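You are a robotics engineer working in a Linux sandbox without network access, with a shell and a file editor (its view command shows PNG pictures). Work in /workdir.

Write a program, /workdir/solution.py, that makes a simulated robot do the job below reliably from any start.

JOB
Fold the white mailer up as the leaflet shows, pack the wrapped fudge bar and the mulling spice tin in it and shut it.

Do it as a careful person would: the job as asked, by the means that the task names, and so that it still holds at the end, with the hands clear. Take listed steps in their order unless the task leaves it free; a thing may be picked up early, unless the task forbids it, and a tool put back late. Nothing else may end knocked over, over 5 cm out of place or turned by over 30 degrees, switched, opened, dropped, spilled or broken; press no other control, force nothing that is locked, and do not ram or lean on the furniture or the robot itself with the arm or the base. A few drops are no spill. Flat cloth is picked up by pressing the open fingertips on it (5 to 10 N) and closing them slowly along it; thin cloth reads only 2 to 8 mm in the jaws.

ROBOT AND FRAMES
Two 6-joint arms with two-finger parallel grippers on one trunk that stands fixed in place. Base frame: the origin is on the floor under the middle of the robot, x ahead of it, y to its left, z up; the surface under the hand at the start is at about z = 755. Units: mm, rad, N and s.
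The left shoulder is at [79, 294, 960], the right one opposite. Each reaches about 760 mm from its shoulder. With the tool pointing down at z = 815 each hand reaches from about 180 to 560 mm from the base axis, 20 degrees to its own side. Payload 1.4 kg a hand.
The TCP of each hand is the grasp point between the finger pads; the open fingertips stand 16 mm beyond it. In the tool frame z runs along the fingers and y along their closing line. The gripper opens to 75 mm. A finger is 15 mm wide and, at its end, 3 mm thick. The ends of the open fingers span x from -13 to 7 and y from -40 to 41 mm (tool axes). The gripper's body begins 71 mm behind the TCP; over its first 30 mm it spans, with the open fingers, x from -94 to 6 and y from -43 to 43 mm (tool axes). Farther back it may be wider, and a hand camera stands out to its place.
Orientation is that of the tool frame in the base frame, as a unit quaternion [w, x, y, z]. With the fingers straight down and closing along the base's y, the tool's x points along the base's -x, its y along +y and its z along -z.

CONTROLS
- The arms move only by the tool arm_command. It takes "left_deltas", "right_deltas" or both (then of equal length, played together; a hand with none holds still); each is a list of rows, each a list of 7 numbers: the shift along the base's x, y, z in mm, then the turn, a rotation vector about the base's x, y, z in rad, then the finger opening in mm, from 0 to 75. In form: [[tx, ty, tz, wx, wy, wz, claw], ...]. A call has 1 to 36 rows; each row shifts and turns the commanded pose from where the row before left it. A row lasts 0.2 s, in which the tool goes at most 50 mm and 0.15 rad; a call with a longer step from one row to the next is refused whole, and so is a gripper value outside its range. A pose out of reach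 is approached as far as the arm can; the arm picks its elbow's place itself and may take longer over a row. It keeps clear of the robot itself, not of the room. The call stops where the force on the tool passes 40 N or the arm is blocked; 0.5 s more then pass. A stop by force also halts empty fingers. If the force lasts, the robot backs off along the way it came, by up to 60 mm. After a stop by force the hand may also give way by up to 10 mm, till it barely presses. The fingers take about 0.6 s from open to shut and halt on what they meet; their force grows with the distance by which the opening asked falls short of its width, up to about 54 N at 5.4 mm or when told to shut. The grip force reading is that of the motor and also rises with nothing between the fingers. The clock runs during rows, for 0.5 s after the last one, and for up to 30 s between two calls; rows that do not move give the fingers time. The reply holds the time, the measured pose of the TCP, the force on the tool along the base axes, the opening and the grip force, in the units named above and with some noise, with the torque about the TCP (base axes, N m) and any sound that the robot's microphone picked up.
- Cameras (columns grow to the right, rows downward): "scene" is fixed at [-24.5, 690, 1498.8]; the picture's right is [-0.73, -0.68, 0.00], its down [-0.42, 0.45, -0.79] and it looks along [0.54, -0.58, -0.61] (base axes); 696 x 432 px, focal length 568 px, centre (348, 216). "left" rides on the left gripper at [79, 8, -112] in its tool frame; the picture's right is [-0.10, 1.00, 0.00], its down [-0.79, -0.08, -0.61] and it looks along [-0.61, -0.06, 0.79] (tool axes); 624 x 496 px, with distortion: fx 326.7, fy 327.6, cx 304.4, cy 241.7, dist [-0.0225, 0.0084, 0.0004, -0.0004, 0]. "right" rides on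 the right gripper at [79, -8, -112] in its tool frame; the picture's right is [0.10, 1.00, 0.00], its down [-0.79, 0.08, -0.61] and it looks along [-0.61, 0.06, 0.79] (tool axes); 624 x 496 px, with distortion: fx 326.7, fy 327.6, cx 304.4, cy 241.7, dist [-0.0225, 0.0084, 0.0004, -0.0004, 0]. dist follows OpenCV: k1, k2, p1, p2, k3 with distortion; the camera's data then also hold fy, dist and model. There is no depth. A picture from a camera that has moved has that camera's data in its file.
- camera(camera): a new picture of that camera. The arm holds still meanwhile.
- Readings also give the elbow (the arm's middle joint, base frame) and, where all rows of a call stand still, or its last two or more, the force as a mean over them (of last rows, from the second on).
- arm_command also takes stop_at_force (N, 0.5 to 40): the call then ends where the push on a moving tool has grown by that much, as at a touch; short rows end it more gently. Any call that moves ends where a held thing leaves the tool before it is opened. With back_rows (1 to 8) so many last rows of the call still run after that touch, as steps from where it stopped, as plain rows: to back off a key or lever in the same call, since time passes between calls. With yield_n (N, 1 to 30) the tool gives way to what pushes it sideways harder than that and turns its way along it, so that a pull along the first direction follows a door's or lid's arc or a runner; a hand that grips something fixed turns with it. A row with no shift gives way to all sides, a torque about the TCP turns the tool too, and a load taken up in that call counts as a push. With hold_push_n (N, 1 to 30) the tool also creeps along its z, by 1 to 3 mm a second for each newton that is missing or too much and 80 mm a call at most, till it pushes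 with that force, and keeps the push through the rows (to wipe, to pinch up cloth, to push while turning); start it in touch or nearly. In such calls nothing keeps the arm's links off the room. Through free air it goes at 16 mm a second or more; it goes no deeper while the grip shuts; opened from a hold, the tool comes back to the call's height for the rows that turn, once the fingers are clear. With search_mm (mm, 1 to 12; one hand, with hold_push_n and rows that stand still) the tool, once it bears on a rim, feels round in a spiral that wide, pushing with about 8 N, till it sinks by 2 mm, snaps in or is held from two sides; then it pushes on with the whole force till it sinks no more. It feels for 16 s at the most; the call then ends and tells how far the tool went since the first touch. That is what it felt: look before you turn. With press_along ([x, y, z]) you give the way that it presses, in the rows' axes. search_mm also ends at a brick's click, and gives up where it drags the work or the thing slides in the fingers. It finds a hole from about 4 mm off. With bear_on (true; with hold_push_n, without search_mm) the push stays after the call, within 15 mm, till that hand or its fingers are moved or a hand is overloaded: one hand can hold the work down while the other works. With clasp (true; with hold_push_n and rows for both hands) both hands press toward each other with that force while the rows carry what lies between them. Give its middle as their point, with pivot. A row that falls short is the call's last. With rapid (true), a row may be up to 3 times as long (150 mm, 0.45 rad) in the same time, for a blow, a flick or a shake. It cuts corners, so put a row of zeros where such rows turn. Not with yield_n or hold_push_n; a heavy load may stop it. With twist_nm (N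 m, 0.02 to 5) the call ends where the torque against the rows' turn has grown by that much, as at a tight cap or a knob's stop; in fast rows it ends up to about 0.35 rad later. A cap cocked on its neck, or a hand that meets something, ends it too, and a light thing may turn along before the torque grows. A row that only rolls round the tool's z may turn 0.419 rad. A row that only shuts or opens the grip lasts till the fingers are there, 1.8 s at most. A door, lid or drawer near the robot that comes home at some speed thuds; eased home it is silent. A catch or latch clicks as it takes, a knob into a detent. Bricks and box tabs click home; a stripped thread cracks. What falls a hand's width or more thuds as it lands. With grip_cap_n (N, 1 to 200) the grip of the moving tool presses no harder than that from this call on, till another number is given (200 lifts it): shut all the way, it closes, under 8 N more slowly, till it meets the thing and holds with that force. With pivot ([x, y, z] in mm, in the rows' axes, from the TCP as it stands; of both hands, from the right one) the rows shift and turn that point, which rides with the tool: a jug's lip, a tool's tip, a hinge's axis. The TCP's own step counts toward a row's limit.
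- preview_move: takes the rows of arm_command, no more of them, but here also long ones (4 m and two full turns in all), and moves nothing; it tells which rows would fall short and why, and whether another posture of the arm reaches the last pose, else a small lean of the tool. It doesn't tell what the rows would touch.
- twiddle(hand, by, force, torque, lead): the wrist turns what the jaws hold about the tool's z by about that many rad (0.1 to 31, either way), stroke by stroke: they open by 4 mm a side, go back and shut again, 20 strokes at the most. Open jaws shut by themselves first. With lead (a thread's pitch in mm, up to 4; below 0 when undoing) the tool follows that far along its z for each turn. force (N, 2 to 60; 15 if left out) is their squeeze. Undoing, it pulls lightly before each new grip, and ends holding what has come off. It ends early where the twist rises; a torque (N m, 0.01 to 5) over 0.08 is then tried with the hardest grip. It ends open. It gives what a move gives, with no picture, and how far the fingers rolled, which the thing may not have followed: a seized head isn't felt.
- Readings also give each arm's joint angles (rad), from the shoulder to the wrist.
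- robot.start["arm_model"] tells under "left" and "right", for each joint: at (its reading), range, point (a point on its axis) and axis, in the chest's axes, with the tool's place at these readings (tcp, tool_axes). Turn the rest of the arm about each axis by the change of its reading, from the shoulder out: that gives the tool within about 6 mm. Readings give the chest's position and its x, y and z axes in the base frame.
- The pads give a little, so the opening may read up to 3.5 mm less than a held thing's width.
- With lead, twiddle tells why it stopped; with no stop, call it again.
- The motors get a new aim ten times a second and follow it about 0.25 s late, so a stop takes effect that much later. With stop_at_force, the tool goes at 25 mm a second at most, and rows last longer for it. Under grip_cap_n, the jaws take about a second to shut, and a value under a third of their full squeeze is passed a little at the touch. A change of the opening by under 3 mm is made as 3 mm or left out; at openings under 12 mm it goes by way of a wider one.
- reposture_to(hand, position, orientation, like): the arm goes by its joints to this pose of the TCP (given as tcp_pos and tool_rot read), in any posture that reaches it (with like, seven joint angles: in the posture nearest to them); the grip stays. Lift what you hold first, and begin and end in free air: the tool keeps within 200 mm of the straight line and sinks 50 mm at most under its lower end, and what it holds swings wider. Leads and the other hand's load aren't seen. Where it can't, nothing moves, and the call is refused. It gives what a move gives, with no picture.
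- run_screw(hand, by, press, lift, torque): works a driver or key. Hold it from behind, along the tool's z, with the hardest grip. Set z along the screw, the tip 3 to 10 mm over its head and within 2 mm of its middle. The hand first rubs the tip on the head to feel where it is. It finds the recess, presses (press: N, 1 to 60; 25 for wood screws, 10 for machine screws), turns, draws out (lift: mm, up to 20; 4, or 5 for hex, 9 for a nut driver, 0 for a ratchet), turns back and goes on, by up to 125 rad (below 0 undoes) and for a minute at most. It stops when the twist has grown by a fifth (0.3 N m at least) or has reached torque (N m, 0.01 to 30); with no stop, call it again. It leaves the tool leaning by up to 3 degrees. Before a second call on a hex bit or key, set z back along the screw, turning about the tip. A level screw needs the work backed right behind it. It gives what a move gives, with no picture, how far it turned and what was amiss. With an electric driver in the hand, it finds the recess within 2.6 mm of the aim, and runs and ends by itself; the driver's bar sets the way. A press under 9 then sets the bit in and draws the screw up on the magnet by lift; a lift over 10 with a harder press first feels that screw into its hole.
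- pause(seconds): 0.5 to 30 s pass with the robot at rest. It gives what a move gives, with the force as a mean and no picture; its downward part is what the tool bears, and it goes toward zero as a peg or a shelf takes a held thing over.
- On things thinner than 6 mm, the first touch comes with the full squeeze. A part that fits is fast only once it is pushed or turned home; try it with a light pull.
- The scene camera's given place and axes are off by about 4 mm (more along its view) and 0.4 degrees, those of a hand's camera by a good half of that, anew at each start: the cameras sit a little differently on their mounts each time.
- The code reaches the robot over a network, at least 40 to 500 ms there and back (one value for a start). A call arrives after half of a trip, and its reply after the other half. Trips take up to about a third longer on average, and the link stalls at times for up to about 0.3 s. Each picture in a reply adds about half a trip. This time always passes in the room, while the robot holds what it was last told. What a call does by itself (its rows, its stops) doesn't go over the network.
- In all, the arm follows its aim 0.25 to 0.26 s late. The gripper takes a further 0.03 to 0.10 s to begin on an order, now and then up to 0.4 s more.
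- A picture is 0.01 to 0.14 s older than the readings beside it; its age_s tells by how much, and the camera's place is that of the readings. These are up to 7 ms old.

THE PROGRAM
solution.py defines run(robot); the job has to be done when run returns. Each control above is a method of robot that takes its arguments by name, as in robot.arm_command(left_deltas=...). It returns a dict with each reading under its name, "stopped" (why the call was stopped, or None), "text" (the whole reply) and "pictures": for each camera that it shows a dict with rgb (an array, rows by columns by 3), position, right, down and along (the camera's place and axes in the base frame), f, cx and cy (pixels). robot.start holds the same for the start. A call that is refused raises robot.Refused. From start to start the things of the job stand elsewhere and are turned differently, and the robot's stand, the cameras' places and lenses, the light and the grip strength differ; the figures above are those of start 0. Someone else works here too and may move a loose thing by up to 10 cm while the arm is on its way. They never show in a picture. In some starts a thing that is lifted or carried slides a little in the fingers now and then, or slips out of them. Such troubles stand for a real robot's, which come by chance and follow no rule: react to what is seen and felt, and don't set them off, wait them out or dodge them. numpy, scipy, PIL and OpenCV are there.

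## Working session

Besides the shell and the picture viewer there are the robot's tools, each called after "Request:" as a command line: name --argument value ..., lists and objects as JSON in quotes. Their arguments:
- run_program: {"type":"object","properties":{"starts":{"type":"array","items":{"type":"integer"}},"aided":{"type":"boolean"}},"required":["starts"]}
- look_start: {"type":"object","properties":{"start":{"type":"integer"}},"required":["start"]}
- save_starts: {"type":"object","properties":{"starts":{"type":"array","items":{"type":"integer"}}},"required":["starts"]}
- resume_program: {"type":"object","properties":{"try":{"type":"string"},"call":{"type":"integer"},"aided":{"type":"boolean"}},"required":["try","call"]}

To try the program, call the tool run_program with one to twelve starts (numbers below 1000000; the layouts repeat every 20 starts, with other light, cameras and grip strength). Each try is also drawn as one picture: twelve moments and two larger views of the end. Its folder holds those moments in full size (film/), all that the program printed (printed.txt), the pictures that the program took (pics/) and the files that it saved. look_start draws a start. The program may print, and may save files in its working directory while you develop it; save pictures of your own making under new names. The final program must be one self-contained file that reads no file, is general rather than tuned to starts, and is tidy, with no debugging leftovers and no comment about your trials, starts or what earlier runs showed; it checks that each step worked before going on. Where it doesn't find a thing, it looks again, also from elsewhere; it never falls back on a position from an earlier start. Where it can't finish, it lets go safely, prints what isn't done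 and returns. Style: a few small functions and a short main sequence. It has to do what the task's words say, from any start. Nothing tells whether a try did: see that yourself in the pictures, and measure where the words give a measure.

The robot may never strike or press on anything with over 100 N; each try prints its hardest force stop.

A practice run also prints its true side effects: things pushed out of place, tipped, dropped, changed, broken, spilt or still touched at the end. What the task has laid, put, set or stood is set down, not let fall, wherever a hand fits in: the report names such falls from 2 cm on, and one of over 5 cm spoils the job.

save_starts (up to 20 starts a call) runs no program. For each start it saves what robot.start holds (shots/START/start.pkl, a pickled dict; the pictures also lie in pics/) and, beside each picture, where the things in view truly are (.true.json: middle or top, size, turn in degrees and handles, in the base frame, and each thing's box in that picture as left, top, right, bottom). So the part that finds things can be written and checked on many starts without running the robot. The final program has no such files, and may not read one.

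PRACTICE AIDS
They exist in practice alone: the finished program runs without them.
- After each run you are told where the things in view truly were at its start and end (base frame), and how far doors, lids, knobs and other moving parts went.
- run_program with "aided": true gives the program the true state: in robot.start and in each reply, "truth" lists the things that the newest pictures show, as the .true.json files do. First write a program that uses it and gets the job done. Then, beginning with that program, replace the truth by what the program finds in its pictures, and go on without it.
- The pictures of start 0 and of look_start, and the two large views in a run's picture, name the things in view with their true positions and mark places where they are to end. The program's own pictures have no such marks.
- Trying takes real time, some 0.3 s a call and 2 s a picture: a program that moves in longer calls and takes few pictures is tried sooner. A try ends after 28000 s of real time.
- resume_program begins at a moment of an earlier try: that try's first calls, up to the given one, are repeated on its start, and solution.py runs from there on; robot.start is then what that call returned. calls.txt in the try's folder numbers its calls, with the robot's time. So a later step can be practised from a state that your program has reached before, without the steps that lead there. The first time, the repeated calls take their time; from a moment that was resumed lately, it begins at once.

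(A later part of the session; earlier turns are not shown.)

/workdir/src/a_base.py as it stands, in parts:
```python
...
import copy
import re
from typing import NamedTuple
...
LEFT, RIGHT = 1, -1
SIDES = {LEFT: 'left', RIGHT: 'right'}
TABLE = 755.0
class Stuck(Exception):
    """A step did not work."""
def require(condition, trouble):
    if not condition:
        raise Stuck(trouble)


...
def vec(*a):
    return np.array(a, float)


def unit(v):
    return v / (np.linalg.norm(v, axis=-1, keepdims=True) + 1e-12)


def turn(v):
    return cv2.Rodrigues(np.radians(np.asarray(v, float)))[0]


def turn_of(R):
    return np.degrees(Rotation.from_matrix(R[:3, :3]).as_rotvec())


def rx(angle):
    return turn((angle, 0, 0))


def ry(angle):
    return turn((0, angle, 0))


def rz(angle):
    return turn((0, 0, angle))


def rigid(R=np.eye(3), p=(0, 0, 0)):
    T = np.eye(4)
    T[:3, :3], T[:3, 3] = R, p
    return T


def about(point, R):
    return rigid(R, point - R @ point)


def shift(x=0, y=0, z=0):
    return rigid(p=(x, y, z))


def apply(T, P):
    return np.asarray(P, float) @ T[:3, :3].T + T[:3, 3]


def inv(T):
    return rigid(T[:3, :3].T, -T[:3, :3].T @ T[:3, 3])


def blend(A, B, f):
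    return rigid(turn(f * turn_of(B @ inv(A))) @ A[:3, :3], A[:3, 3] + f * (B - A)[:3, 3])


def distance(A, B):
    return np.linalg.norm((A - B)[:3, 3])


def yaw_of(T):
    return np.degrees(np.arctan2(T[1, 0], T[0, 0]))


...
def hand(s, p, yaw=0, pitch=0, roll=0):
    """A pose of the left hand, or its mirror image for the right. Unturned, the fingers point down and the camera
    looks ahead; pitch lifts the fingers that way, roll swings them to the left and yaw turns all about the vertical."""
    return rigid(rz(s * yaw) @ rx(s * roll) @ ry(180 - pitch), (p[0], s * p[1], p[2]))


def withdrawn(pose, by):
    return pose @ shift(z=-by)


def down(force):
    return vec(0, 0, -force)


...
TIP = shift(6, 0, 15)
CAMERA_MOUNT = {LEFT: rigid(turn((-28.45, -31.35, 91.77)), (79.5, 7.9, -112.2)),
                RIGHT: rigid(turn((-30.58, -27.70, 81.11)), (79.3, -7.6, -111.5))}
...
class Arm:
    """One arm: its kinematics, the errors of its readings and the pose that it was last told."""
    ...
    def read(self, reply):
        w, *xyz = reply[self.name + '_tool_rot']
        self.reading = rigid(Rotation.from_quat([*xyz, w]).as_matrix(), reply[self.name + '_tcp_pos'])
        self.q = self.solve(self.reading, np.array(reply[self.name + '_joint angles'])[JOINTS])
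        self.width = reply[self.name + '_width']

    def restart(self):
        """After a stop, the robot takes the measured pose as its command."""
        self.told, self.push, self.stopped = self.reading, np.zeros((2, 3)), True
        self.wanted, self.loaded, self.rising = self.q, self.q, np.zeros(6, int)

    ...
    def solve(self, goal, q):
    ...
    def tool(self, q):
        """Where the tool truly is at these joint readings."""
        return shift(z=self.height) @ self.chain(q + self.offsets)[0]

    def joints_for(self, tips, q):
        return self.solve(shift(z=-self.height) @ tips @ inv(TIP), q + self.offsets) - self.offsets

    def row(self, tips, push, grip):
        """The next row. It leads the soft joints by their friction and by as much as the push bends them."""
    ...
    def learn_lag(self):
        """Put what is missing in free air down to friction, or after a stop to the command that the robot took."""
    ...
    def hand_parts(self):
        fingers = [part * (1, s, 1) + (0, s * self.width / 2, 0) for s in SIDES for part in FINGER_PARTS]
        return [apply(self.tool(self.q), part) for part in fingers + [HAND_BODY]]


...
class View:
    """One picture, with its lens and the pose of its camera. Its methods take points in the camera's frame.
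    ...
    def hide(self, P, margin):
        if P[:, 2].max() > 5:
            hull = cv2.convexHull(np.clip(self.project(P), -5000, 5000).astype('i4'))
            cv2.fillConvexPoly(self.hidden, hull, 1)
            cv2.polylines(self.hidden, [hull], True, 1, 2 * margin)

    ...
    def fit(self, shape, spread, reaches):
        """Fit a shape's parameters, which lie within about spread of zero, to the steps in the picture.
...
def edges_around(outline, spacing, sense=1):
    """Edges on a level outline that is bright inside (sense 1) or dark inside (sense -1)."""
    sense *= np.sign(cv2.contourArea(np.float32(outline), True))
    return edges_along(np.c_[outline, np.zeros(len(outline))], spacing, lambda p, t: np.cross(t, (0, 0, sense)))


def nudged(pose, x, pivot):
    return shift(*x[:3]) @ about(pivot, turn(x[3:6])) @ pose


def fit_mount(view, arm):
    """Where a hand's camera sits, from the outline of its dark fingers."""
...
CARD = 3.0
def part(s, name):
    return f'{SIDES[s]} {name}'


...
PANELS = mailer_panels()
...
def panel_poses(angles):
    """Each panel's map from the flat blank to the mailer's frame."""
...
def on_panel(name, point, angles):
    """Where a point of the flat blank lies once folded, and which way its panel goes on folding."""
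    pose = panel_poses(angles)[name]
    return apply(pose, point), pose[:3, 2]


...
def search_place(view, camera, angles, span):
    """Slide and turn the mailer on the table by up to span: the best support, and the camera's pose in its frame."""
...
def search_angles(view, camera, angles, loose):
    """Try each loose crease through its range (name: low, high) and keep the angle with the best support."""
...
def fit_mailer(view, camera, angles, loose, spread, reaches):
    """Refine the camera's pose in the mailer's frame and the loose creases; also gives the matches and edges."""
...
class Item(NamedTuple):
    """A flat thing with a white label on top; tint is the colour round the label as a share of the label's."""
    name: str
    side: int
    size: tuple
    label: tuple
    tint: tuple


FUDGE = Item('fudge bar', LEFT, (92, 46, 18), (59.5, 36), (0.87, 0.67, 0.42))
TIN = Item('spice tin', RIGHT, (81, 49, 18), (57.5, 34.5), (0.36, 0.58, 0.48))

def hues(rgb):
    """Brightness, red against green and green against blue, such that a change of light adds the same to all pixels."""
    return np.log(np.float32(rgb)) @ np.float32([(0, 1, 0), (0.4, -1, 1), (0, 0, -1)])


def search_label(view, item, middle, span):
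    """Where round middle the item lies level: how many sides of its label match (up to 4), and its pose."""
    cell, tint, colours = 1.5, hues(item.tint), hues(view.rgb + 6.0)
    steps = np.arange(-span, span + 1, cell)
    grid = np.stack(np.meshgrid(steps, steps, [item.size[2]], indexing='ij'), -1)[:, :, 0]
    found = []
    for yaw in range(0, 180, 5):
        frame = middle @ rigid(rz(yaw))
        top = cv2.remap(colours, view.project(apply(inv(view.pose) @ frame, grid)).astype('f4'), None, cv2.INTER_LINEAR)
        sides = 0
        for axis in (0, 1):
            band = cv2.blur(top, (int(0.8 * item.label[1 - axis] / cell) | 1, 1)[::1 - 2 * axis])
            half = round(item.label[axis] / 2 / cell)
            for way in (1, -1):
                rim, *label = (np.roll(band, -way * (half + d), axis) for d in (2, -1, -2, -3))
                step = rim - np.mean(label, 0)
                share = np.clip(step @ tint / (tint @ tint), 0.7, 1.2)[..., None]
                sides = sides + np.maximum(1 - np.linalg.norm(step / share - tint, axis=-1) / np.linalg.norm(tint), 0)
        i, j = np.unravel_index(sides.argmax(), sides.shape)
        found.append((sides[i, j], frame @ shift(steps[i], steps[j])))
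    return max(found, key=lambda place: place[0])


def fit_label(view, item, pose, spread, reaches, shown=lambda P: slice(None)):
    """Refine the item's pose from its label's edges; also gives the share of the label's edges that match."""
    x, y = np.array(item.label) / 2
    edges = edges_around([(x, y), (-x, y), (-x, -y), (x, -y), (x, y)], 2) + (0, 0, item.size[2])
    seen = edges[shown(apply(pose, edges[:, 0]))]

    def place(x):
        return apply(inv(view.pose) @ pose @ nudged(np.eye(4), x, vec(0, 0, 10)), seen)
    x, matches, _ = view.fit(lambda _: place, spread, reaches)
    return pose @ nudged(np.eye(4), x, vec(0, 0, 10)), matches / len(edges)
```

```bash
cd /workdir/src && python3 - <<'EOF'
s=open('a_base.py').read()
s=s.replace('''    """A flat thing with a white label on top; tint is the colour round the label as a share of the label's."""''','''    """A flat thing with a white label on top; tint is the step in hues from the label to its rim."""''')
s=s.replace("(0.87, 0.67, 0.42))","(-0.19, 0.2, 0.32))").replace("(0.36, 0.58, 0.48))","(-0.3, -0.38, 0.24))")
s=s.replace("1.5, hues(item.tint), hues(view.rgb + 6.0)","1.5, vec(*item.tint), hues(view.rgb)")
s=s.replace("np.log(np.float32(rgb)) @","np.log(np.float32(rgb) + 6) @")
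a=s.index('def fit_label')
s=s[:a]+'''def spot(view, item, middle, span, spread=vec(3, 3, 8, 0.5, 0.5, 4)):
    """The item's pose, if its label shows within span of middle; spread tells how freely it may be fitted."""
    sides, pose = search_label(view, item, middle, span + 40)
    x, y = np.array(item.label) / 2
    edges = edges_around([(x, y), (-x, y), (-x, -y), (x, -y), (x, y)], 2) + (0, 0, item.size[2])
    reach = max(3, 2 * view.focal[0] / distance(view.pose, pose))

    def moved(x):
        return pose @ nudged(np.eye(4), x, vec(0, 0, item.size[2]))
    x, matches, _ = view.fit(lambda _: lambda x: apply(inv(view.pose) @ moved(x), edges), spread, (reach, reach, 3, 2))
    return moved(x) if sides > 1.5 and matches > 0.45 * len(edges) else None
'''
open('a_base.py','w').write(s)
EOF
cat > b_bench.py <<'EOF'


# ---------------------------------------------------------------- moving and looking

WORK_PLACE = shift(385, 0, TABLE)
FREE_GRIP = 200


class At(NamedTuple):
    """A waypoint: the fingertips' pose, the force that they exert, their opening and the force's lever."""
    pose: np.ndarray
    force: tuple = (0, 0, 0)
    grip: float = None
    lever: tuple = (0, 0, 0)


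class Bench:
    """Both arms, and what is known of the mailer: its place in the room and the angles of its creases."""

    def __init__(self, robot):
        self.robot = robot
        self.arms = {s: Arm(s, robot.start) for s in SIDES}
        self.mailer = WORK_PLACE
        self.angles = dict.fromkeys(PANELS, 0.0)
        self.last_seen = {}
        self.clicks = 0

    def tips(self, s):
        return inv(self.mailer) @ self.arms[s].tool(self.arms[s].q) @ TIP

    def aim(self, s):
        return inv(self.mailer) @ self.arms[s].tool(self.arms[s].wanted) @ TIP

    def trail(self, s):
        return (self.aim(s) - self.tips(s))[:3, 3]

    def go(self, s, *path, **options):
        self.move({s: path}, **options)

    def move(self, paths, step=30, **options):
        """Take the hands through their waypoints (or bare poses) together, by at most step in a row."""
        aims = {s: [(self.mailer @ self.aim(s), self.arms[s].push, self.arms[s].grip)] for s in paths}
        for k in range(max(map(len, paths.values()))):
            legs = {s: (aims[s][-1], self.in_room(path[k], aims[s][-1][2]) if k < len(path) else aims[s][-1])
                    for s, path in paths.items()}
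            n = max(row_count(*leg, step) for leg in legs.values())
            for s, ((A, a, _), (B, b, grip)) in legs.items():
                aims[s] += [(blend(A, B, f), a + f * (b - a), grip) for f in np.arange(1, n + 1) / n]
        self.play({s: rows[1:] for s, rows in aims.items()}, **options)

    def in_room(self, at, grip):
        at = at if isinstance(at, At) else At(at)
        push = vec(at.force, np.cross(at.lever, at.force)) @ self.mailer[:3, :3].T
        return self.mailer @ at.pose, push, grip if at.grip is None else at.grip

    def play(self, aims, **options):
        """Send the aims as rows. Card that gives way between the fingers ends a call early: go on from there."""
        arms = {s: copy.copy(self.arms[s]) for s in aims}
        rows = {arm.name + '_deltas': [arm.row(*aim) for aim in aims[s][:36]] for s, arm in arms.items()}
        reply = self.robot.arm_command(**rows, **options)
        self.arms.update(arms)
        self.hear(reply)
        stop, done = reply['stopped'], 36
        if stop or 'out of reach' in reply['text']:
            for arm in arms.values():
                arm.restart()
        if stop:
            require('left the tool' in stop, stop)
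            done = min(int(re.search(r'row (\d+)', stop)[1]), max(map(len, aims.values())) - 1)
        rest = {s: rows[done:] for s, rows in aims.items()}
        if all(rest.values()):
            self.play(rest, **options)

    def hear(self, reply):
        for arm in self.arms.values():
            arm.read(reply)
        self.clicks += sum(sounds.count('click') for sounds in re.findall(r'heard: (.*)', reply['text']))

    def grip(self, s, width, cap=FREE_GRIP, rows=3):
        """Open or shut the fingers where they are."""
        self.play({s: [(self.mailer @ self.aim(s), self.arms[s].push, width)] * rows}, grip_cap_n=cap)

    def wait(self, seconds):
        self.hear(self.robot.pause(seconds=seconds))

    def settle(self, s):
        """In free air, make up for what is left of the joints' friction."""
        for _ in range(2):
            if np.linalg.norm(self.trail(s)) > 1.2:
                self.arms[s].learn_lag()
                self.go(s, self.aim(s))

    def look(self, camera):
        """A picture from a hand's camera, or with camera None from the fixed one; the hands are masked in it."""
        name = SIDES.get(camera, 'scene')
        view = View(self.robot.camera(camera=name)['pictures'][name])
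        if camera:
            arm = self.arms[camera]
            arm.q = arm.solve(view.pose @ inv(CAMERA_MOUNT[camera]), arm.q)
            view.pose = arm.tool(arm.q) @ arm.mount
        for s, arm in self.arms.items():
            for hull in arm.hand_parts():
                view.hide(apply(inv(view.pose), hull), 5 if s == camera else 8)
        return view

    def sight(self, s, loose):
        """Measure the mailer's place and its loose creases (name: low, high) with a hand's camera. Gives the picture."""
        view, arm = self.look(s), self.arms[s]
        for span in (16, 120):
            camera = search_place(view, inv(self.mailer) @ view.pose, self.angles, span)[1]
            angles = search_angles(view, camera, self.angles, loose)
            camera, angles, matches, count = fit_mailer(view, camera, angles, loose, vec(4, 4, 3, 1, 1, 2), (8, 5, 3, 2))
            if matches > max(30, 0.4 * count):
                break
        else:
            raise Stuck('the mailer is not in sight')
        seen, tips = view.pose @ inv(camera), (self.mailer @ self.tips(s))[:3, 3]
        R = rz(yaw_of(seen))
        x, y, z = tips - R @ apply(inv(seen), tips)
        self.mailer, self.angles, arm.height = rigid(R, (x, y, TABLE)), angles, arm.height + TABLE - z
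        view.pose = self.mailer @ camera
        return view

    def approach(self, s, at, loose={}):
        """Go to a waypoint and look from there, once more if the mailer turns out to lie elsewhere."""
        for _ in range(3):
            expected = self.mailer
            self.go(s, at)
            view = self.sight(s, loose)
            if distance(self.mailer, expected) < 15:
                return view
        raise Stuck('the mailer does not stay in place')


def row_count(start, end, step):
    (A, a, _), (B, b, _) = start, end
    needs = distance(A, B) / step, np.linalg.norm(turn_of(B @ inv(A))) / 6.3, np.linalg.norm(b[0] - a[0]) / 3
    return int(np.ceil(max(*needs, 0.5)))


def outlook(s):
    """A hand's place of rest: clear of the mailer however it is folded, and with all of it in view."""
    return At(hand(s, (-10, 150, 190), -90, 30), grip=0)


def park(b, *hands):
    b.move({s: [outlook(s)] for s in hands}, step=45)


def survey(b, s, loose={}):
    """Look at the mailer from the hand's place of rest, and if that fails from nearer the robot."""
    try:
        b.approach(s, outlook(s), loose)
    except Stuck:
        b.approach(s, At(hand(s, (-70, 130, 190), -65, 20), grip=0), loose)
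        park(b, s)


def let_go(b):
    """Open both hands a little, draw them back the way they point and park them."""
    for s in sorted(SIDES, key=lambda s: b.arms[s].push[0, 2], reverse=True):
        with suppress(Stuck, b.robot.Refused):
            pose = b.tips(s)
            if pose[2, 3] < 170:
                b.go(s, *[At(pose, grip=min(75, b.arms[s].width + 12))] * 3, grip_cap_n=FREE_GRIP)
                b.go(s, withdrawn(pose, 70), step=10)
        with suppress(Stuck, b.robot.Refused):
            park(b, s)


# ---------------------------------------------------------------- finding the mailer

def calibrate(b, sightings):
    """Fit the joints' offsets and the mailer's place to camera poses seen against the blank; gives the typical miss."""
    guess = b.mailer

    def misses(x):
        b.mailer = shift(*x[12:14]) @ guess @ rigid(rz(x[14]))
        b.arms[LEFT].offsets, b.arms[RIGHT].offsets = np.radians(x[:12]).reshape(2, 6)
        out = [x[:12] / 3, x[12:] / 30]
        for s, q, camera in sightings:
            told, seen = b.arms[s].tool(q) @ TIP, b.mailer @ camera @ inv(b.arms[s].mount) @ TIP
            out += [(seen - told)[:3, 3], turn_of(seen @ inv(told)) / 0.35]
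        return np.concatenate(out)
    x = least_squares(misses, np.zeros(15), loss='soft_l1', f_scale=1.5).x
    return np.sqrt(np.mean(misses(x)[15:] ** 2))


def sight_blank(b, s, pose, first):
    """The joint readings at a pose over the flat blank, and the camera's true pose there."""
    b.go(s, At(pose, grip=75), step=45)
    b.settle(s)
    view, arm = b.look(s), b.arms[s]
    if first:
        arm.mount = fit_mount(view, arm)
    camera = search_place(view, inv(b.mailer) @ view.pose, b.angles, 56)[1]
    camera, _, matches, count = fit_mailer(view, camera, b.angles, {}, vec(15, 15, 15, 4, 4, 4), (24, 16, 10, 6, 3, 2))
    require(matches > max(30, 0.4 * count), 'the flat mailer is not in sight')
    return s, arm.q, camera


def find_mailer(b):
    """Find the flat blank, and learn from views of it how far the arms' readings are off."""
    for camera in (None, LEFT, RIGHT):
        view = b.look(camera)
        support, pose = search_place(view, inv(WORK_PLACE) @ view.pose, b.angles, 200)
        if support > 60:
            break
    require(support > 60, 'the flat mailer is not in sight')
    b.mailer = view.pose @ inv(pose)
    park(b, LEFT, RIGHT)
    sightings = []
    for s in SIDES:
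        poses = (hand(s, (-50, 20, 95), -10), hand(s, (40, 60, 50), -20, 10, -25), hand(s, (0, 110, 70), -80, 15),
                 hand(s, (-20, 150, 60), -90, 30))
        sightings += [sight_blank(b, s, pose, pose is poses[0]) for pose in poses]
        park(b, s)
    require(calibrate(b, sightings) < 3, 'the views of the mailer do not agree')
EOF
cat > c_steps.py <<'EOF'


# ---------------------------------------------------------------- holding the mailer

@contextmanager
def leaning(b, s, pose, force, grip):
    """Keep a hand pressed down on the mailer meanwhile."""
    b.go(s, At(shift(z=50) @ pose, grip=grip), shift(z=7) @ pose)
    b.go(s, pose, At(pose, down(force)), step=5)
    yield
    pose = b.aim(s)
    b.go(s, pose, shift(z=70) @ pose)
    park(b, s)


@contextmanager
def holding_floor(b, s):
    """Keep a hand pressed on the floor of the mailer, between its front and back walls."""
    pose = hand(s, (0, 22, 3), -90, 35)
    above = shift(0, s * 40, 90) @ pose
    b.go(s, At(above, grip=20), shift(z=8) @ pose)
    b.go(s, *[At(shift(z=8) @ pose, grip=75)] * 3, pose, At(pose, down(20)), step=5)
    yield
    pose = b.aim(s)
    b.go(s, pose, *[At(shift(z=6) @ pose, grip=20)] * 4, above)
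    park(b, s)


@contextmanager
def holding_front(b, s):
    """Grip the front wall, set it upright, bring the mailer to the work place by it and keep it down there."""
    def grip_at(angle):
        return panel_poses({'front': angle})['front'] @ rigid(ry(-90), (-96, s * 50, 1.5)) @ hand(s, (0, 0, 0), -90, 47)
    pose = grip_at(b.angles['front'])
    b.go(s, At(withdrawn(pose, 70), grip=34), pose)
    b.grip(s, 0)
    require(b.arms[s].width > 0.7, 'the front wall is not between the fingers')
    b.mailer, b.angles['front'] = WORK_PLACE, 91
    b.go(s, grip_at(92), step=8)
    b.settle(s)
    b.go(s, At(grip_at(92), down(8)))
    yield
    pose = b.aim(s)
    b.go(s, pose, *[At(pose, grip=30)] * 4, withdrawn(pose, 70))
    park(b, s)


def drag(b, goal, loose={}):
    """Slide the blank to a place on the table, with both hands pressed on its side flaps."""
    poses = {s: hand(s, (-15, 170, 3), -90, 22) for s in SIDES}
    for _ in range(5):
        b.move({s: [At(shift(z=60) @ pose, grip=0)] for s, pose in poses.items()}, step=45)
        for s, pose in poses.items():
            b.approach(s, shift(z=60) @ pose, loose)
        way = inv(b.mailer) @ goal
        if np.linalg.norm(way[:3, 3]) < 12 and abs(yaw_of(way)) < 3:
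            return
        way = blend(np.eye(4), way, 1.15)
        push = down(6) + 2.7 * unit(way[:3, 3])
        b.move({s: [shift(z=7) @ pose] for s, pose in poses.items()})
        b.move({s: [pose, At(pose, down(6)), At(pose, push), At(way @ pose, push), At(way @ pose, down(3))]
                for s, pose in poses.items()}, step=12)
        b.move({s: [way @ pose, shift(z=30) @ way @ pose] for s, pose in poses.items()})
        b.mailer = b.mailer @ blend(np.eye(4), way, 0.85)
    raise Stuck('the mailer does not slide')


# ---------------------------------------------------------------- front and back walls

def spring(angle, rest):
    """The torque (N mm) with which the crease of the front or back wall resists."""
    return 6 * np.clip(angle - rest, 0, 0.3 * angle + 12)


def peel(b, name, crease, out, length, behind, yaw, pitch, force):
    """Bend a flat panel up a little: one fingertip leans behind its crease, the other hooks its edge, the hand tips."""
    out, width, loose = vec(*out, 0), length + behind, {name: (0, 45)}
    wide = min(75, width + 9)

    def at(angle, span, grip=None, force=0, lever=1, height=0):
        R = turn(angle * np.cross(out, (0, 0, 1)))
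        middle = vec(*crease, CARD + height) - behind * out + R @ out * span / 2
        return At(rigid(R, middle) @ hand(LEFT, (0, 0, 0), yaw, pitch), down(force), grip, -lever * R @ out * span / 2)
    b.approach(LEFT, at(-4, wide, wide, height=40), loose)
    if b.angles[name] < 12:
        b.go(LEFT, at(-4, wide, height=8))
        b.settle(LEFT)
        b.go(LEFT, at(-4, wide), at(-4, wide, force=4, lever=0), step=4)
        b.go(LEFT, *[at(-4, width, width - 1, 4, 0)] * 2, at(-4, width, force=force, lever=0.4))
        b.go(LEFT, *[at(-4, width - 1, width - 10, force, 0.4)] * 4, grip_cap_n=12)
        for angles in ((4, 12, 20), (29, 38)):
            b.go(LEFT, *[at(a, width - 1 - a / 10, force=force) for a in angles])
        b.wait(4)
        b.go(LEFT, at(30, width - 6, wide, 5), at(23, wide, force=1), at(19, wide, height=8), grip_cap_n=FREE_GRIP)
        b.go(LEFT, shift(*4 * out[:2], 40) @ b.aim(LEFT))
        b.approach(LEFT, at(-4, wide, height=45), loose)
    require(b.angles[name] >= 12, f'the {name} stays flat')


def from_side(x, y, z):
    """The left hand laid over to its side, so that its fingers can reach in under a panel."""
    return hand(LEFT, (x, y, z), roll=-52)


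def raise_lid(b):
    """Get a fingertip under the lid, by way of its left wing, and swing it up so that the back wall stays half raised."""
    def under(angle, rest=0, y=None):
        radius, R = np.interp(angle, (10, 55, 85), (112, 105, 95)), ry(-angle)
        y = y or np.interp(angle, (10, 70), (82, 72))
        force = (spring(angle, rest) + 30 * R[0, 0]) / radius * R[:, 2] + (0, -1.5 * max(0, 1 - angle / 80), 0)
        return At(from_side(*(R @ (radius, y, -2) + (54, 0, 4))), force)
    loose = {'back': (0, 70), 'left wing': (0, 45)}
    survey(b, LEFT, loose)
    if b.angles['back'] < 25:
        drag(b, shift(310, 0, TABLE))
        park(b, RIGHT)
        peel(b, 'left wing', (176, 77.3), (0, 1), 53.7, 12, 0, 20, 22)
        b.go(LEFT, At(hand(LEFT, (170, 150, 70), 0, 10, -25), grip=0))
        with leaning(b, RIGHT, hand(RIGHT, (-10, 30, 3), -80, 35), 15, 0):
            b.approach(LEFT, from_side(170, 160, 35), {'left wing': (10, 40)})
            b.go(LEFT, from_side(170, 142, 9))
            b.settle(LEFT)
            b.go(LEFT, from_side(170, 130, 5), At(from_side(168, 84, 5), (0, -2, 0)), step=6)
            b.go(LEFT, *[under(a) for a in range(5, 97, 7)], step=8)
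            b.wait(2)
            b.go(LEFT, *[under(a, 50, 78) for a in range(85, 40, -10)], under(33, y=100).pose, under(33, y=180).pose, step=12)
            b.go(LEFT, hand(LEFT, (60, 220, 110), -45, 15, -25))
        b.angles['back'] = 35
        survey(b, LEFT, loose)
    require(b.angles['back'] >= 25, 'the lid stays flat')


def fold_front(b):
    """Push the front wall up and far enough over that it springs back to upright."""
    def at(angle, rest, gap=0, lift=0):
        over, torque = np.interp(angle, (80, 100), (0, 1)), 0.75 * spring(angle, rest)
        edge = np.maximum(on_panel('front', (-116, -55, 0), {'front': angle})[0] + (-1 - gap, 0, lift - 12), (-999, -999, 3))
        face, normal = on_panel('front', (-104, -55, -2), {'front': angle})
        pose = rigid(ry(np.interp(angle, (20, 100), (-25, -10))), edge + over * (face - edge)) @ hand(LEFT, (0, 0, 0), -90, 28)
        return At(pose, (1 - over) * vec(min(5, torque / 62 / np.sin(np.radians(angle))), 0, 0) + over * normal * torque / 50, 0)
    loose = {'front': (0, 100), 'back': (20, 70)}
    survey(b, LEFT, loose)
    if b.angles['front'] < 12:
        drag(b, WORK_PLACE, {'back': (20, 70)})
        park(b, RIGHT)
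        peel(b, 'front', (-54, 50), (-1, 0), 62, 6, -90, 10, 18)
    rest = b.angles['front']
    if rest < 74:
        b.go(LEFT, at(rest, rest, 12, 60))
        with leaning(b, RIGHT, hand(RIGHT, (-10, 160, 3), -90, 38), 22, 75):
            b.go(LEFT, at(rest, rest, 12))
            b.settle(LEFT)
            for angles in np.split(np.linspace(rest, 135, 16), 4):
                b.go(LEFT, *[at(a, rest) for a in angles], step=6)
            b.go(LEFT, At(at(150, rest).pose, (3, 0, -12)))
            b.wait(10)
            b.go(LEFT, at(135, 85), at(120, 85), at(100, 85), at(85, 85, 5), at(75, 85, 10, 60), step=10)
            park(b, LEFT)
        b.angles.update({'front': 87, 'left front ear': -11, 'right front ear': -11})
        survey(b, LEFT, loose)
    require(b.angles['front'] >= 74, 'the front wall does not stand')


def fold_back(b):
    """Push the back wall over by the lid, far enough that it springs back to upright."""
    def at(angle, rest, y=70):
        radius, torque = np.interp(angle, (30, 90), (88, 80)), 0.75 * spring(angle, rest)
        point, normal = on_panel('lid', (54 + radius, y, -2.5), {'back': angle, 'lid': torque * (1 - 61 / radius) / 5.4})
        return At(from_side(*point), torque / radius * (normal - np.interp(angle, (70, 95), (0.35, 0)) * ry(90) @ normal))
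    loose = {'back': (20, 100)}
    survey(b, LEFT, loose)
    rest = b.angles['back']
    if rest < 72:
        with leaning(b, RIGHT, hand(RIGHT, (5, 192, 3), -90, 38), 22, 75):
            b.go(LEFT, hand(LEFT, (60, 200, 100), -45, 15, -25), from_side(122, 172, 22), from_side(122, 78, 22))
            b.go(LEFT, *[at(a, rest) for a in np.linspace(rest - 3, 132, 12)], step=12)
            b.go(LEFT, At(at(152, rest).pose, (-3, 0, -12)))
            b.wait(10)
            b.go(LEFT, *[at(a, 85) for a in (135, 120, 110, 100, 85, 68)], step=10)
            b.go(LEFT, at(68, 85, 190), hand(LEFT, (40, 230, 110), -45, 15, -25))
        b.angles.update({'back': 84, 'left back ear': -9, 'right back ear': -9})
        survey(b, LEFT, loose)
    require(b.angles['back'] >= 72, 'the back wall does not stand')


# ---------------------------------------------------------------- ears and side walls

WALLS = {'front': (55, 100), 'back': (55, 100)}
ENDS = {1: 'back', -1: 'front'}


def flatten_wing(b):
    """Twist the left wing, by which the lid was lifted, back out of the hand's way."""
    def at(angle, **others):
        wing = panel_poses({**b.angles, **others, 'left wing': angle})['left wing']
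        return wing @ rigid(ry(90), (172, 103.3, 1.5)) @ hand(LEFT, (0, 0, 0), -90, 40)
    pose = at(b.angles['left wing'])
    b.go(LEFT, At(withdrawn(pose, 60), grip=40), pose)
    b.grip(LEFT, 0, 20)
    b.go(LEFT, at(-14, back=88, lid=0), step=8)
    b.wait(3)
    pose = at(0, back=88, lid=0)
    b.go(LEFT, pose, *[At(pose, grip=40)] * 3, withdrawn(pose, 60), grip_cap_n=FREE_GRIP)
    b.angles['left wing'] = 3


def fold_ear(b, s, end):
    """Push an ear in with the shut fingers, far enough that it springs back to square."""
    name = part(s, ENDS[end] + ' ear')

    def at(angle, rest, gap=0):
        lever = np.interp(angle, (0, 45), (43, 34))
        point, normal = on_panel(name, (end * 80, s * (85.3 + lever), -gap), {**b.angles, name: angle})
        point += (end * np.interp(angle, (0, 60, 110, 160), (11 + 3 * end, 2, 0, -2.5)),
                  s * np.interp(angle, (0, 60, 120, 160), (0, 5, 5, 1)), 0)
        roll = np.interp(angle, (10, 60), (24, 18)) if end > 0 else -5
        pose = shift(*point) @ hand(s, (0, 0, 0), -90, np.interp(angle, (0, 60), (46, 43)), roll)
        return At(pose, normal * np.clip(1.4 * (angle - rest), 0, 25 + angle / 4) / lever)
    rest = b.angles[name]
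    pose = at(rest, rest, 9).pose
    b.go(s, At(hand(s, (0, 200, 90), -90, 35), grip=0), shift(0, s * 50, 35) @ pose, shift(0, s * 35, 5) @ pose, pose)
    b.settle(s)
    for angles in np.split(np.linspace(rest, 156, 15), 3):
        b.go(s, *[at(a, rest) for a in angles], step=8)
    b.wait(8)
    b.go(s, *[at(a, 95) for a in (145, 125, 105, 85)], step=8)
    b.go(s, shift(0, s * 70, 25) @ b.aim(s))
    b.angles[name] = 94


def fold_ears(b, s):
    ears = {end: part(s, name + ' ear') for end, name in ENDS.items()}
    loose = {**WALLS, **{name: (-20, 120) for name in ears.values()}}
    survey(b, -s, WALLS)
    with holding_floor(b, -s):
        survey(b, s, {**loose, part(s, 'wing'): (-5, 40)})
        if s == LEFT and b.angles['left wing'] > 10:
            flatten_wing(b)
        for end, name in ears.items():
            if b.angles[name] < 78:
                survey(b, s, WALLS)
                fold_ear(b, s, end)
        park(b, s)
    survey(b, s, loose)
    require(all(b.angles[name] >= 78 for name in ears.values()), f'the {SIDES[s]} ears do not stay in')


def right_back_wall(b, s):
    """Draw the back wall upright by its ear."""
    name = part(s, 'back ear')

    def at(wall, ear):
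        now, square = (panel_poses({'back': w, name: e})[name] for w, e in ((wall, ear), (90, 90)))
        return now @ inv(square) @ hand(s, (22, 85.3, 36), 0, 37)
    pose = at(b.angles['back'], b.angles[name])
    b.go(s, hand(s, (-30, 130, 150), -40, 30), At(withdrawn(pose, 70), grip=34), pose)
    b.grip(s, 0, 20)
    b.go(s, at((b.angles['back'] + 94) / 2, 90), At(at(94, 90), down(2)), step=6)
    b.go(s, *[At(at(94, 90), grip=34)] * 4, withdrawn(at(94, 90), 70), hand(s, (-30, 130, 150), -40, 30), grip_cap_n=FREE_GRIP)
    b.angles['back'] = 87


def roll_side(b, s):
    """Lift a side flap and roll it over the ears. The other hand, on the front wall, tips the mailer to let a finger under."""
    def at(total):
        outer = min(90, total * np.interp(total, (0, 120), (0.8, 0.75)))
        angles = {part(s, 'outer'): outer, part(s, 'top'): (total - outer) / 2, part(s, 'inner'): (total - outer) / 2}
        lever, depth = np.interp(total, (60, 120, 180, 270), (48, 45, 42, 40)), np.interp(total, (0, 180, 240), (2.5, 2, 0))
        (x, y, z), normal = on_panel(part(s, 'inner'), (0, s * (155.6 + lever), -depth), angles)
        grip = np.interp(total, (140, 175, 200, 235, 270), (0, 58, 58, 44, 12))
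        pose = hand(s, (x, s * y, max(z, 6)), 0, np.interp(total, (10, 70), (0, 30)), np.interp(total, (20, 100, 180), (-52, -38, 0)))
        return At(pose @ shift(y=s * grip / 2), normal * np.interp(total, (0, 30, 120, 200, 270), (0, 0.8, 1.5, 2.5, 0)), grip)
    holder = b.aim(-s)
    b.go(s, At(hand(s, (0, 255, 70), roll=-52), grip=0), hand(s, (0, 245, 10), roll=-52))
    b.settle(s)
    b.go(-s, holder, about(vec(0, -s * 88, 0), rx(s * 9)) @ holder, step=6)
    b.go(s, hand(s, (0, 203, 8), roll=-52), at(15).pose, step=10)
    b.go(-s, holder, At(holder, down(8)), step=6)
    b.go(s, *[at(total) for total in np.linspace(25, 240, 23)], step=10)


def seat_tabs(b, s):
    """Squeeze the double wall shut while lifting it, then stroke it down till both its tabs have clicked home."""
    def at(z, y=85.3, force=0, grip=None):
        return At(hand(s, (0, y, z), 0, 30), down(force), grip)
    b.clicks = 0
    b.go(s, at(32, 82, grip=30), at(36, 84, grip=22), at(40, grip=15), at(43, grip=8), step=2)
    b.grip(s, 0, rows=2)
    for harder in (0, 3, 6):
        b.go(s, *[at(40)] * 3, grip_cap_n=4 + harder)
        b.go(s, at(26, force=8 + harder), step=2)
        if b.clicks >= 2:
            break
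    b.go(s, *[at(28, grip=30)] * 4, at(100), hand(s, (-30, 130, 150), -40, 30), grip_cap_n=FREE_GRIP)


def lock_side(b, s):
    survey(b, -s, WALLS)
    with holding_front(b, -s):
        survey(b, s, WALLS)
        if b.angles['back'] < 80:
            right_back_wall(b, s)
            survey(b, s, WALLS)
        roll_side(b, s)
        seat_tabs(b, s)
        park(b, s)
    require(b.clicks >= 2, f'the {SIDES[s]} tabs have not clicked')
    b.angles.update({'front': 90, 'back': 90, part(s, 'front ear'): 90, part(s, 'back ear'): 90,
                     part(s, 'outer'): 90, part(s, 'top'): 80, part(s, 'inner'): 99})


# ---------------------------------------------------------------- packing

GRASP = hand(LEFT, (-2, 0, 1), 0, 30)


def level(pose):
    return rigid(rz(yaw_of(pose)), pose[:3, 3])


def look_inside(b, item):
    s = item.side
    view = b.approach(s, At(hand(s, (-20, 70, 130), -90, 15), grip=75))
    return spot(view, item, b.mailer @ shift(z=CARD), 60)


def look_on_table(b, item, x, y):
    s = item.side
    b.go(s, At(inv(b.mailer) @ hand(s, (x, y, TABLE + 190)), grip=0), step=45)
    return spot(b.look(s), item, shift(x + 30, s * y, TABLE), 230)


def find(b, item):
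    """The item's pose in the room. Look near where it was last seen first, then from the other places."""
    places = [(500, 330), (390, 330), (310, 260), (470, 430)]
    if item in b.last_seen:
        places.sort(key=lambda place: distance(shift(place[0] + 20, item.side * place[1], TABLE), b.last_seen[item]))
    for place in places:
        pose = look_on_table(b, item, *place)
        if pose is not None:
            b.last_seen[item] = pose
            return pose
    raise Stuck(f'the {item.name} is not in sight')


def easier_way_round(b, s, pose):
    """Of the two ways to take an item at a pose in the room, the one that leaves the arm's joints more play."""
    arm = b.arms[s]

    def play(pose):
        q = arm.q
        try:
            for f in np.linspace(0.2, 1, 5):
                q = arm.joints_for(blend(arm.tool(arm.q) @ TIP, pose @ GRASP, f), q)
        except Stuck:
            return -1
        return np.min([q - arm.limits[:, 0], arm.limits[:, 1] - q])
    return max(pose, pose @ rigid(rz(180)), key=play)


def pick(b, item, pose):
    """Home in on the item, which was seen at a pose in the room, and grip it softly. Gives its pose in the mailer's frame."""
    s, width = item.side, item.size[1]
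    pose, height = inv(b.mailer) @ easier_way_round(b, s, level(pose)), 70
    for _ in range(6):
        b.go(s, At(shift(-0.3 * height * pose[0, 0], -0.3 * height * pose[1, 0], height) @ pose @ GRASP, grip=75))
        b.settle(s)
        seen = spot(b.look(s), item, b.mailer @ pose, 50)
        require(seen is not None, f'the {item.name} is not where it was seen')
        seen = inv(b.mailer) @ level(seen)
        seen = min(seen, seen @ rigid(rz(180)), key=lambda turned: abs(yaw_of(inv(pose) @ turned)))
        steady, pose = distance(seen, pose) < 8 and abs(yaw_of(inv(pose) @ seen)) < 8, seen
        if steady and height < 70:
            break
        height = 28 if steady else 70
    b.go(s, pose @ GRASP, At(pose @ GRASP, down(2)), step=8)
    b.go(s, *[At(pose @ GRASP, down(1), width + 8)] * 2)
    b.grip(s, 0, 5, rows=6)
    require(holds(b, item), f'the {item.name} is not between the fingers')
    return pose


def holds(b, item):
    return abs(b.arms[item.side].width - item.size[1]) < 5


def set_down(b, item, tips):
    """Lower the item till it rests, with the fingertips at that pose, let go of it and lift the hand."""
    s = item.side
    b.go(s, shift(z=5) @ tips, At(tips, down(2)), step=6)
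    b.go(s, *[At(tips, grip=item.size[1] + 7)] * 4, grip_cap_n=FREE_GRIP)
    b.go(s, shift(z=25) @ tips, shift(z=100) @ tips @ shift(x=15), step=12)


def clear_work_place(b, item):
    """If the item lies where the mailer and the hands will need room, move it outward, just above the table."""
    s, pose = item.side, find(b, item)
    x, y = pose[:2, 3]
    corners = apply(pose, [(i * item.size[0] / 2, j * item.size[1] / 2, 0) for i in SIDES for j in SIDES])
    if np.any((corners[:, 0] < 490) & (s * corners[:, 1] < 285)):
        pose = pick(b, item, pose)
        goal = shift(*b.mailer[:3, :3].T @ (0, s * 360 - y, 0)) @ pose
        b.go(s, shift(z=10) @ pose @ GRASP, shift(z=10) @ goal @ GRASP, step=15)
        kept = holds(b, item)
        set_down(b, item, goal @ GRASP)
        require(kept, f'the {item.name} has slipped')
        b.last_seen[item] = b.mailer @ goal
    park(b, s)


def hold_on_item(b, item, view):
    """The fingertips' pose in the frame of the item that they carry, as the picture shows it."""
    require(holds(b, item), f'the {item.name} has slipped')
    tips = b.mailer @ b.tips(item.side)
    seen = spot(view, item, tips @ inv(GRASP), 25, vec(3, 3, 5, 2, 10, 3))
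    if seen is None:
        return GRASP
    return min(inv(seen) @ tips, rigid(rz(180)) @ inv(seen) @ tips, key=lambda hold: np.linalg.norm(turn_of(hold @ inv(GRASP))))


def pack(b, item):
    s, goal = item.side, shift(3, item.side * 30, CARD)
    survey(b, s)
    pose = pick(b, item, find(b, item))
    beside = shift(-25, s * 220, 95) @ GRASP
    b.go(s, shift(z=30) @ pose @ GRASP, shift(z=90) @ pose @ GRASP, beside, shift(x=-25, z=90) @ goal @ GRASP, step=25)
    hold = hold_on_item(b, item, b.approach(s, shift(z=75) @ goal @ GRASP))
    b.go(s, shift(z=40) @ goal @ hold, step=10)
    b.settle(s)
    set_down(b, item, goal @ hold)
    park(b, s)
    pose = look_inside(b, item)
    park(b, s)
    require(pose is not None and distance(inv(b.mailer) @ pose, goal) < 12, f'the {item.name} does not lie in the mailer')


# ---------------------------------------------------------------- shutting the lid

def fold_flap(b):
    """The right hand holds the lid while the left pushes the tuck flap over, as hard as it takes."""
    def at(angle, force=0, gap=0):
        depth = gap + np.interp(angle, (30, 90), (4, 0))
        point, normal = on_panel('flap', (266, 38, -depth), {'back': 89, 'flap': angle})
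        return At(hand(LEFT, point, -90, 58), force * normal, 0)
    loose = {'lid': (-12, 20), 'flap': (-25, 100)}
    survey(b, LEFT, loose)
    if b.angles['flap'] < 62:
        lid = panel_poses({'back': 89})['lid'] @ rigid(ry(90), (150, -62, 1.5)) @ hand(RIGHT, (0, 0, 0), -90, 72)
        angles, force = np.linspace(b.angles['flap'], 125, 25), 1
        start = at(angles[0], gap=14)
        b.move({s: [hand(s, (20, 230, 160), -90, 55)] for s in SIDES})
        b.move({RIGHT: [At(withdrawn(lid, 110), grip=34), lid], LEFT: [shift(0, 90, 10) @ start.pose, start]})
        b.settle(LEFT)
        b.grip(RIGHT, 0)
        for stretch in np.split(angles[1:], 8):
            path = [at(a, force + more) for a, more in zip(stretch, (0.3, 0.55, 0.8))]
            b.move({LEFT: path, RIGHT: [At(lid, -p.force * (0.7, 1, 0)) for p in path]}, step=8)
            force = np.clip(force + 0.8 + b.trail(LEFT) @ unit(path[-1].force) / 5, 1, 9)
        b.wait(3)
        b.move({LEFT: [at(105, 0.6 * force), at(85, 0.2 * force), at(62)], RIGHT: [lid]}, step=8)
        b.move({LEFT: [shift(0, 130, 15) @ b.aim(LEFT)], RIGHT: [At(lid, grip=34)] * 4 + [withdrawn(lid, 110)]})
        park(b, LEFT, RIGHT)
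        b.angles['flap'] = 72
        survey(b, LEFT, loose)
    require(b.angles['flap'] >= 62, 'the tuck flap does not stay bent')


def fold_wing(b, s):
    """Push a wing in, then pinch it flat against the lid, so that it springs back to square."""
    name = part(s, 'wing')

    def at(angle, rest, gap=0):
        angles = {'back': 89, 'lid': np.interp(angle - rest, (0, 25, 50, 90), (0, 4, 4, 0)), name: angle}
        point, normal = on_panel(name, (157, s * 114.3, -gap - np.interp(angle, (40, 90), (4, 0))), angles)
        grip = np.interp(angle, (35, 65), (0, 1)) * (np.interp(angle, (120, 150), (66, 58)) - point[0])
        pose = shift(*point) @ hand(s, (0, 0, 0), -90, 75, np.interp(angle, (20, 70), (-8, 0))) @ shift(y=s * grip / 2)
        return At(pose, normal * np.interp(angle - rest, (0, 30, 110, 140), (0, 1.6, 2.5, 0)), np.clip(grip, 0, 75))
    loose = {'lid': (-12, 20), name: (-10, 115)}
    survey(b, -s)
    with holding_front(b, -s):
        survey(b, s, loose)
        rest = b.angles[name]
        start = at(rest, rest, 12)
        b.go(s, hand(s, (20, 220, 140), -90, 55), shift(y=s * 60) @ start.pose, start)
        b.settle(s)
        for angles in np.split(np.linspace(rest, 158, 15), 3):
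            b.go(s, *[at(a, rest) for a in angles], step=8)
        b.wait(6)
        b.go(s, *[at(a, 93) for a in (140, 120, 100, 85)], step=8)
        b.go(s, shift(y=s * 80) @ b.aim(s))
        park(b, s)
    b.angles[name] = 92
    survey(b, s, loose)
    require(b.angles[name] >= 85, f'the {name} does not stay in')


def astride(front, rear):
    """The left hand's pose and opening that put its fingertips on two points."""
    across = rear - front
    return hand(LEFT, (front + rear) / 2, -90, 25, np.degrees(np.arctan2(across[2], across[0]))), np.linalg.norm(across)


def push_lid(lid, force, grip, slope=0, lever=69, gap=0):
    """The rear fingertip on the back of the lid."""
    point, normal = on_panel('lid', (115 + lever, 0, -gap), {'back': 89.5, 'lid': lid})
    return At(astride(point - ry(-slope) @ (grip, 0, 0), point)[0], force * normal, grip)


def pinch_lid(lid, flap, rest, gap=0):
    """One fingertip on the lid and one on its flap, with the force that keeps both bent."""
    angles = {'back': 89.5, 'lid': lid, 'flap': flap}
    (front, on_flap), (rear, on_lid) = on_panel('flap', (251, 0, -gap), angles), on_panel('lid', (184, 0, 0), angles)
    flap_force = 3.8 * (flap - rest) / 31
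    lid_force = max(0.2, (np.interp(lid, (50, 62), (110, 170)) - flap_force * (31 + 105 * np.cos(np.radians(flap)))) / 69)
    pose, grip = astride(front, rear)
    return At(pose, lid_force * on_lid + flap_force * on_flap, grip)


def tuck_flap(b):
    """With the lid half down, bend the flap under and steer it in behind the front wall."""
    rest, extra = b.angles['flap'], np.zeros(3)
    for stretch in (((47, rest, 14), (47, rest, 9), (47, rest, 4), (47, rest + 10, 0), (47, 90, 0)),
                    ((47, 97, 0), (47, 104, 0)), ((47, 110, 0), (47, 116, 0)), ((49, 116, 0), (51, 116, 0)),
                    ((55, 116, 0), (59, 116, 0)), ((63, 116, 0), (67, 116, 0)), ((68, 116, 0),)):
        path = [pinch_lid(lid, flap, rest, gap) for lid, flap, gap in stretch]
        b.go(LEFT, *[at._replace(force=at.force + extra) for at in path], step=6)
        extra = np.clip(extra + b.trail(LEFT) * (0.2, 0, 0.3), -4, 4)
    return path[-1].grip


def shut_lid(b):
    rim = hand(RIGHT, (0, 85.5, 64), -90, 50)
    survey(b, LEFT, {'lid': (-12, 20), 'flap': (50, 100)})
    b.go(RIGHT, At(shift(0, -60, 50) @ rim, grip=64))
    b.approach(RIGHT, shift(0, -20, 30) @ rim)
    b.settle(RIGHT)
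    with leaning(b, RIGHT, rim, 10, 64):
        start = push_lid(0, 0, 74, lever=89, gap=6)
        b.sight(LEFT, {})
        b.go(LEFT, At(shift(0, 110, 70) @ start.pose, grip=74), shift(z=55) @ start.pose)
        b.settle(LEFT)
        b.go(LEFT, start, *[push_lid(lid, force, 74, lever=89) for lid, force in ((0, 0), (10, 1.6), (25, 2.4))], step=6)
        b.go(LEFT, push_lid(35, 2.2, 74, -3, 89), push_lid(42, 2, 74, -8, 79), push_lid(49, 2, 74, -9), step=6)
        grip = tuck_flap(b)
        b.go(LEFT, *[push_lid(lid, force, grip + 3.1 * k, slope) for k, (lid, force, slope) in enumerate(
            ((70, 4, 26), (72, 4, 18), (74, 4, 11), (77, 4, 5), (80, 4, 0), (85, 5, -2), (91, 8, -4)))], step=6)
        b.wait(5)
        b.go(LEFT, b.aim(LEFT), shift(z=50) @ b.aim(LEFT))
        park(b, LEFT)
    b.angles.update(lid=90, flap=89)
    survey(b, LEFT, {'lid': (30, 92), 'flap': (50, 120)})
    require(b.angles['lid'] > 84, 'the lid does not stay shut')


# ---------------------------------------------------------------- the job

STEPS = (('find the mailer', find_mailer),
         ('find the fudge bar', partial(clear_work_place, item=FUDGE)),
         ('find the spice tin', partial(clear_work_place, item=TIN)),
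         ('raise the lid', raise_lid),
         ('fold the front wall up', fold_front),
         ('fold the back wall up', fold_back),
         ('fold the left ears in', partial(fold_ears, s=LEFT)),
         ('fold the right ears in', partial(fold_ears, s=RIGHT)),
         ('lock the left side wall', partial(lock_side, s=LEFT)),
         ('lock the right side wall', partial(lock_side, s=RIGHT)),
         ('pack the fudge bar', partial(pack, item=FUDGE)),
         ('pack the spice tin', partial(pack, item=TIN)),
         ('fold the tuck flap', fold_flap),
         ('fold the left wing', partial(fold_wing, s=LEFT)),
         ('fold the right wing', partial(fold_wing, s=RIGHT)),
         ('shut the lid', shut_lid))


def attempt(b, step, tries=4):
    """Do a step, which checks its own result. After a failure let go and begin it anew."""
    for _ in range(tries):
        try:
            step(b)
            return True
        except (Stuck, b.robot.Refused) as trouble:
            print('Trouble:', trouble)
            let_go(b)
    return False


def run(robot):
    b = Bench(robot)
    for k, (_, step) in enumerate(STEPS):
        if not attempt(b, step):
            print('Not done:', '; '.join(what for what, _ in STEPS[k:]))
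            return
    print('The mailer is folded, packed and shut.')
EOF
sed -i 's/^import re$/import re\nfrom contextlib import contextmanager, suppress\nfrom functools import partial/' a_base.py
cat > /workdir/build.sh <<'EOF'
#!/bin/bash
cd /workdir; cat src/a_base.py src/b_bench.py src/c_steps.py > sol.py; python3 -c "import sol"
EOF
chmod +x /workdir/build.sh; /workdir/build.sh; wc /workdir/sol.py; grep -h "heard" /workdir/runs/048*/out.txt | head -3
```

```text
 1343  8103 60947 /workdir/sol.py
  TEXT 226 heard: click, click 
```

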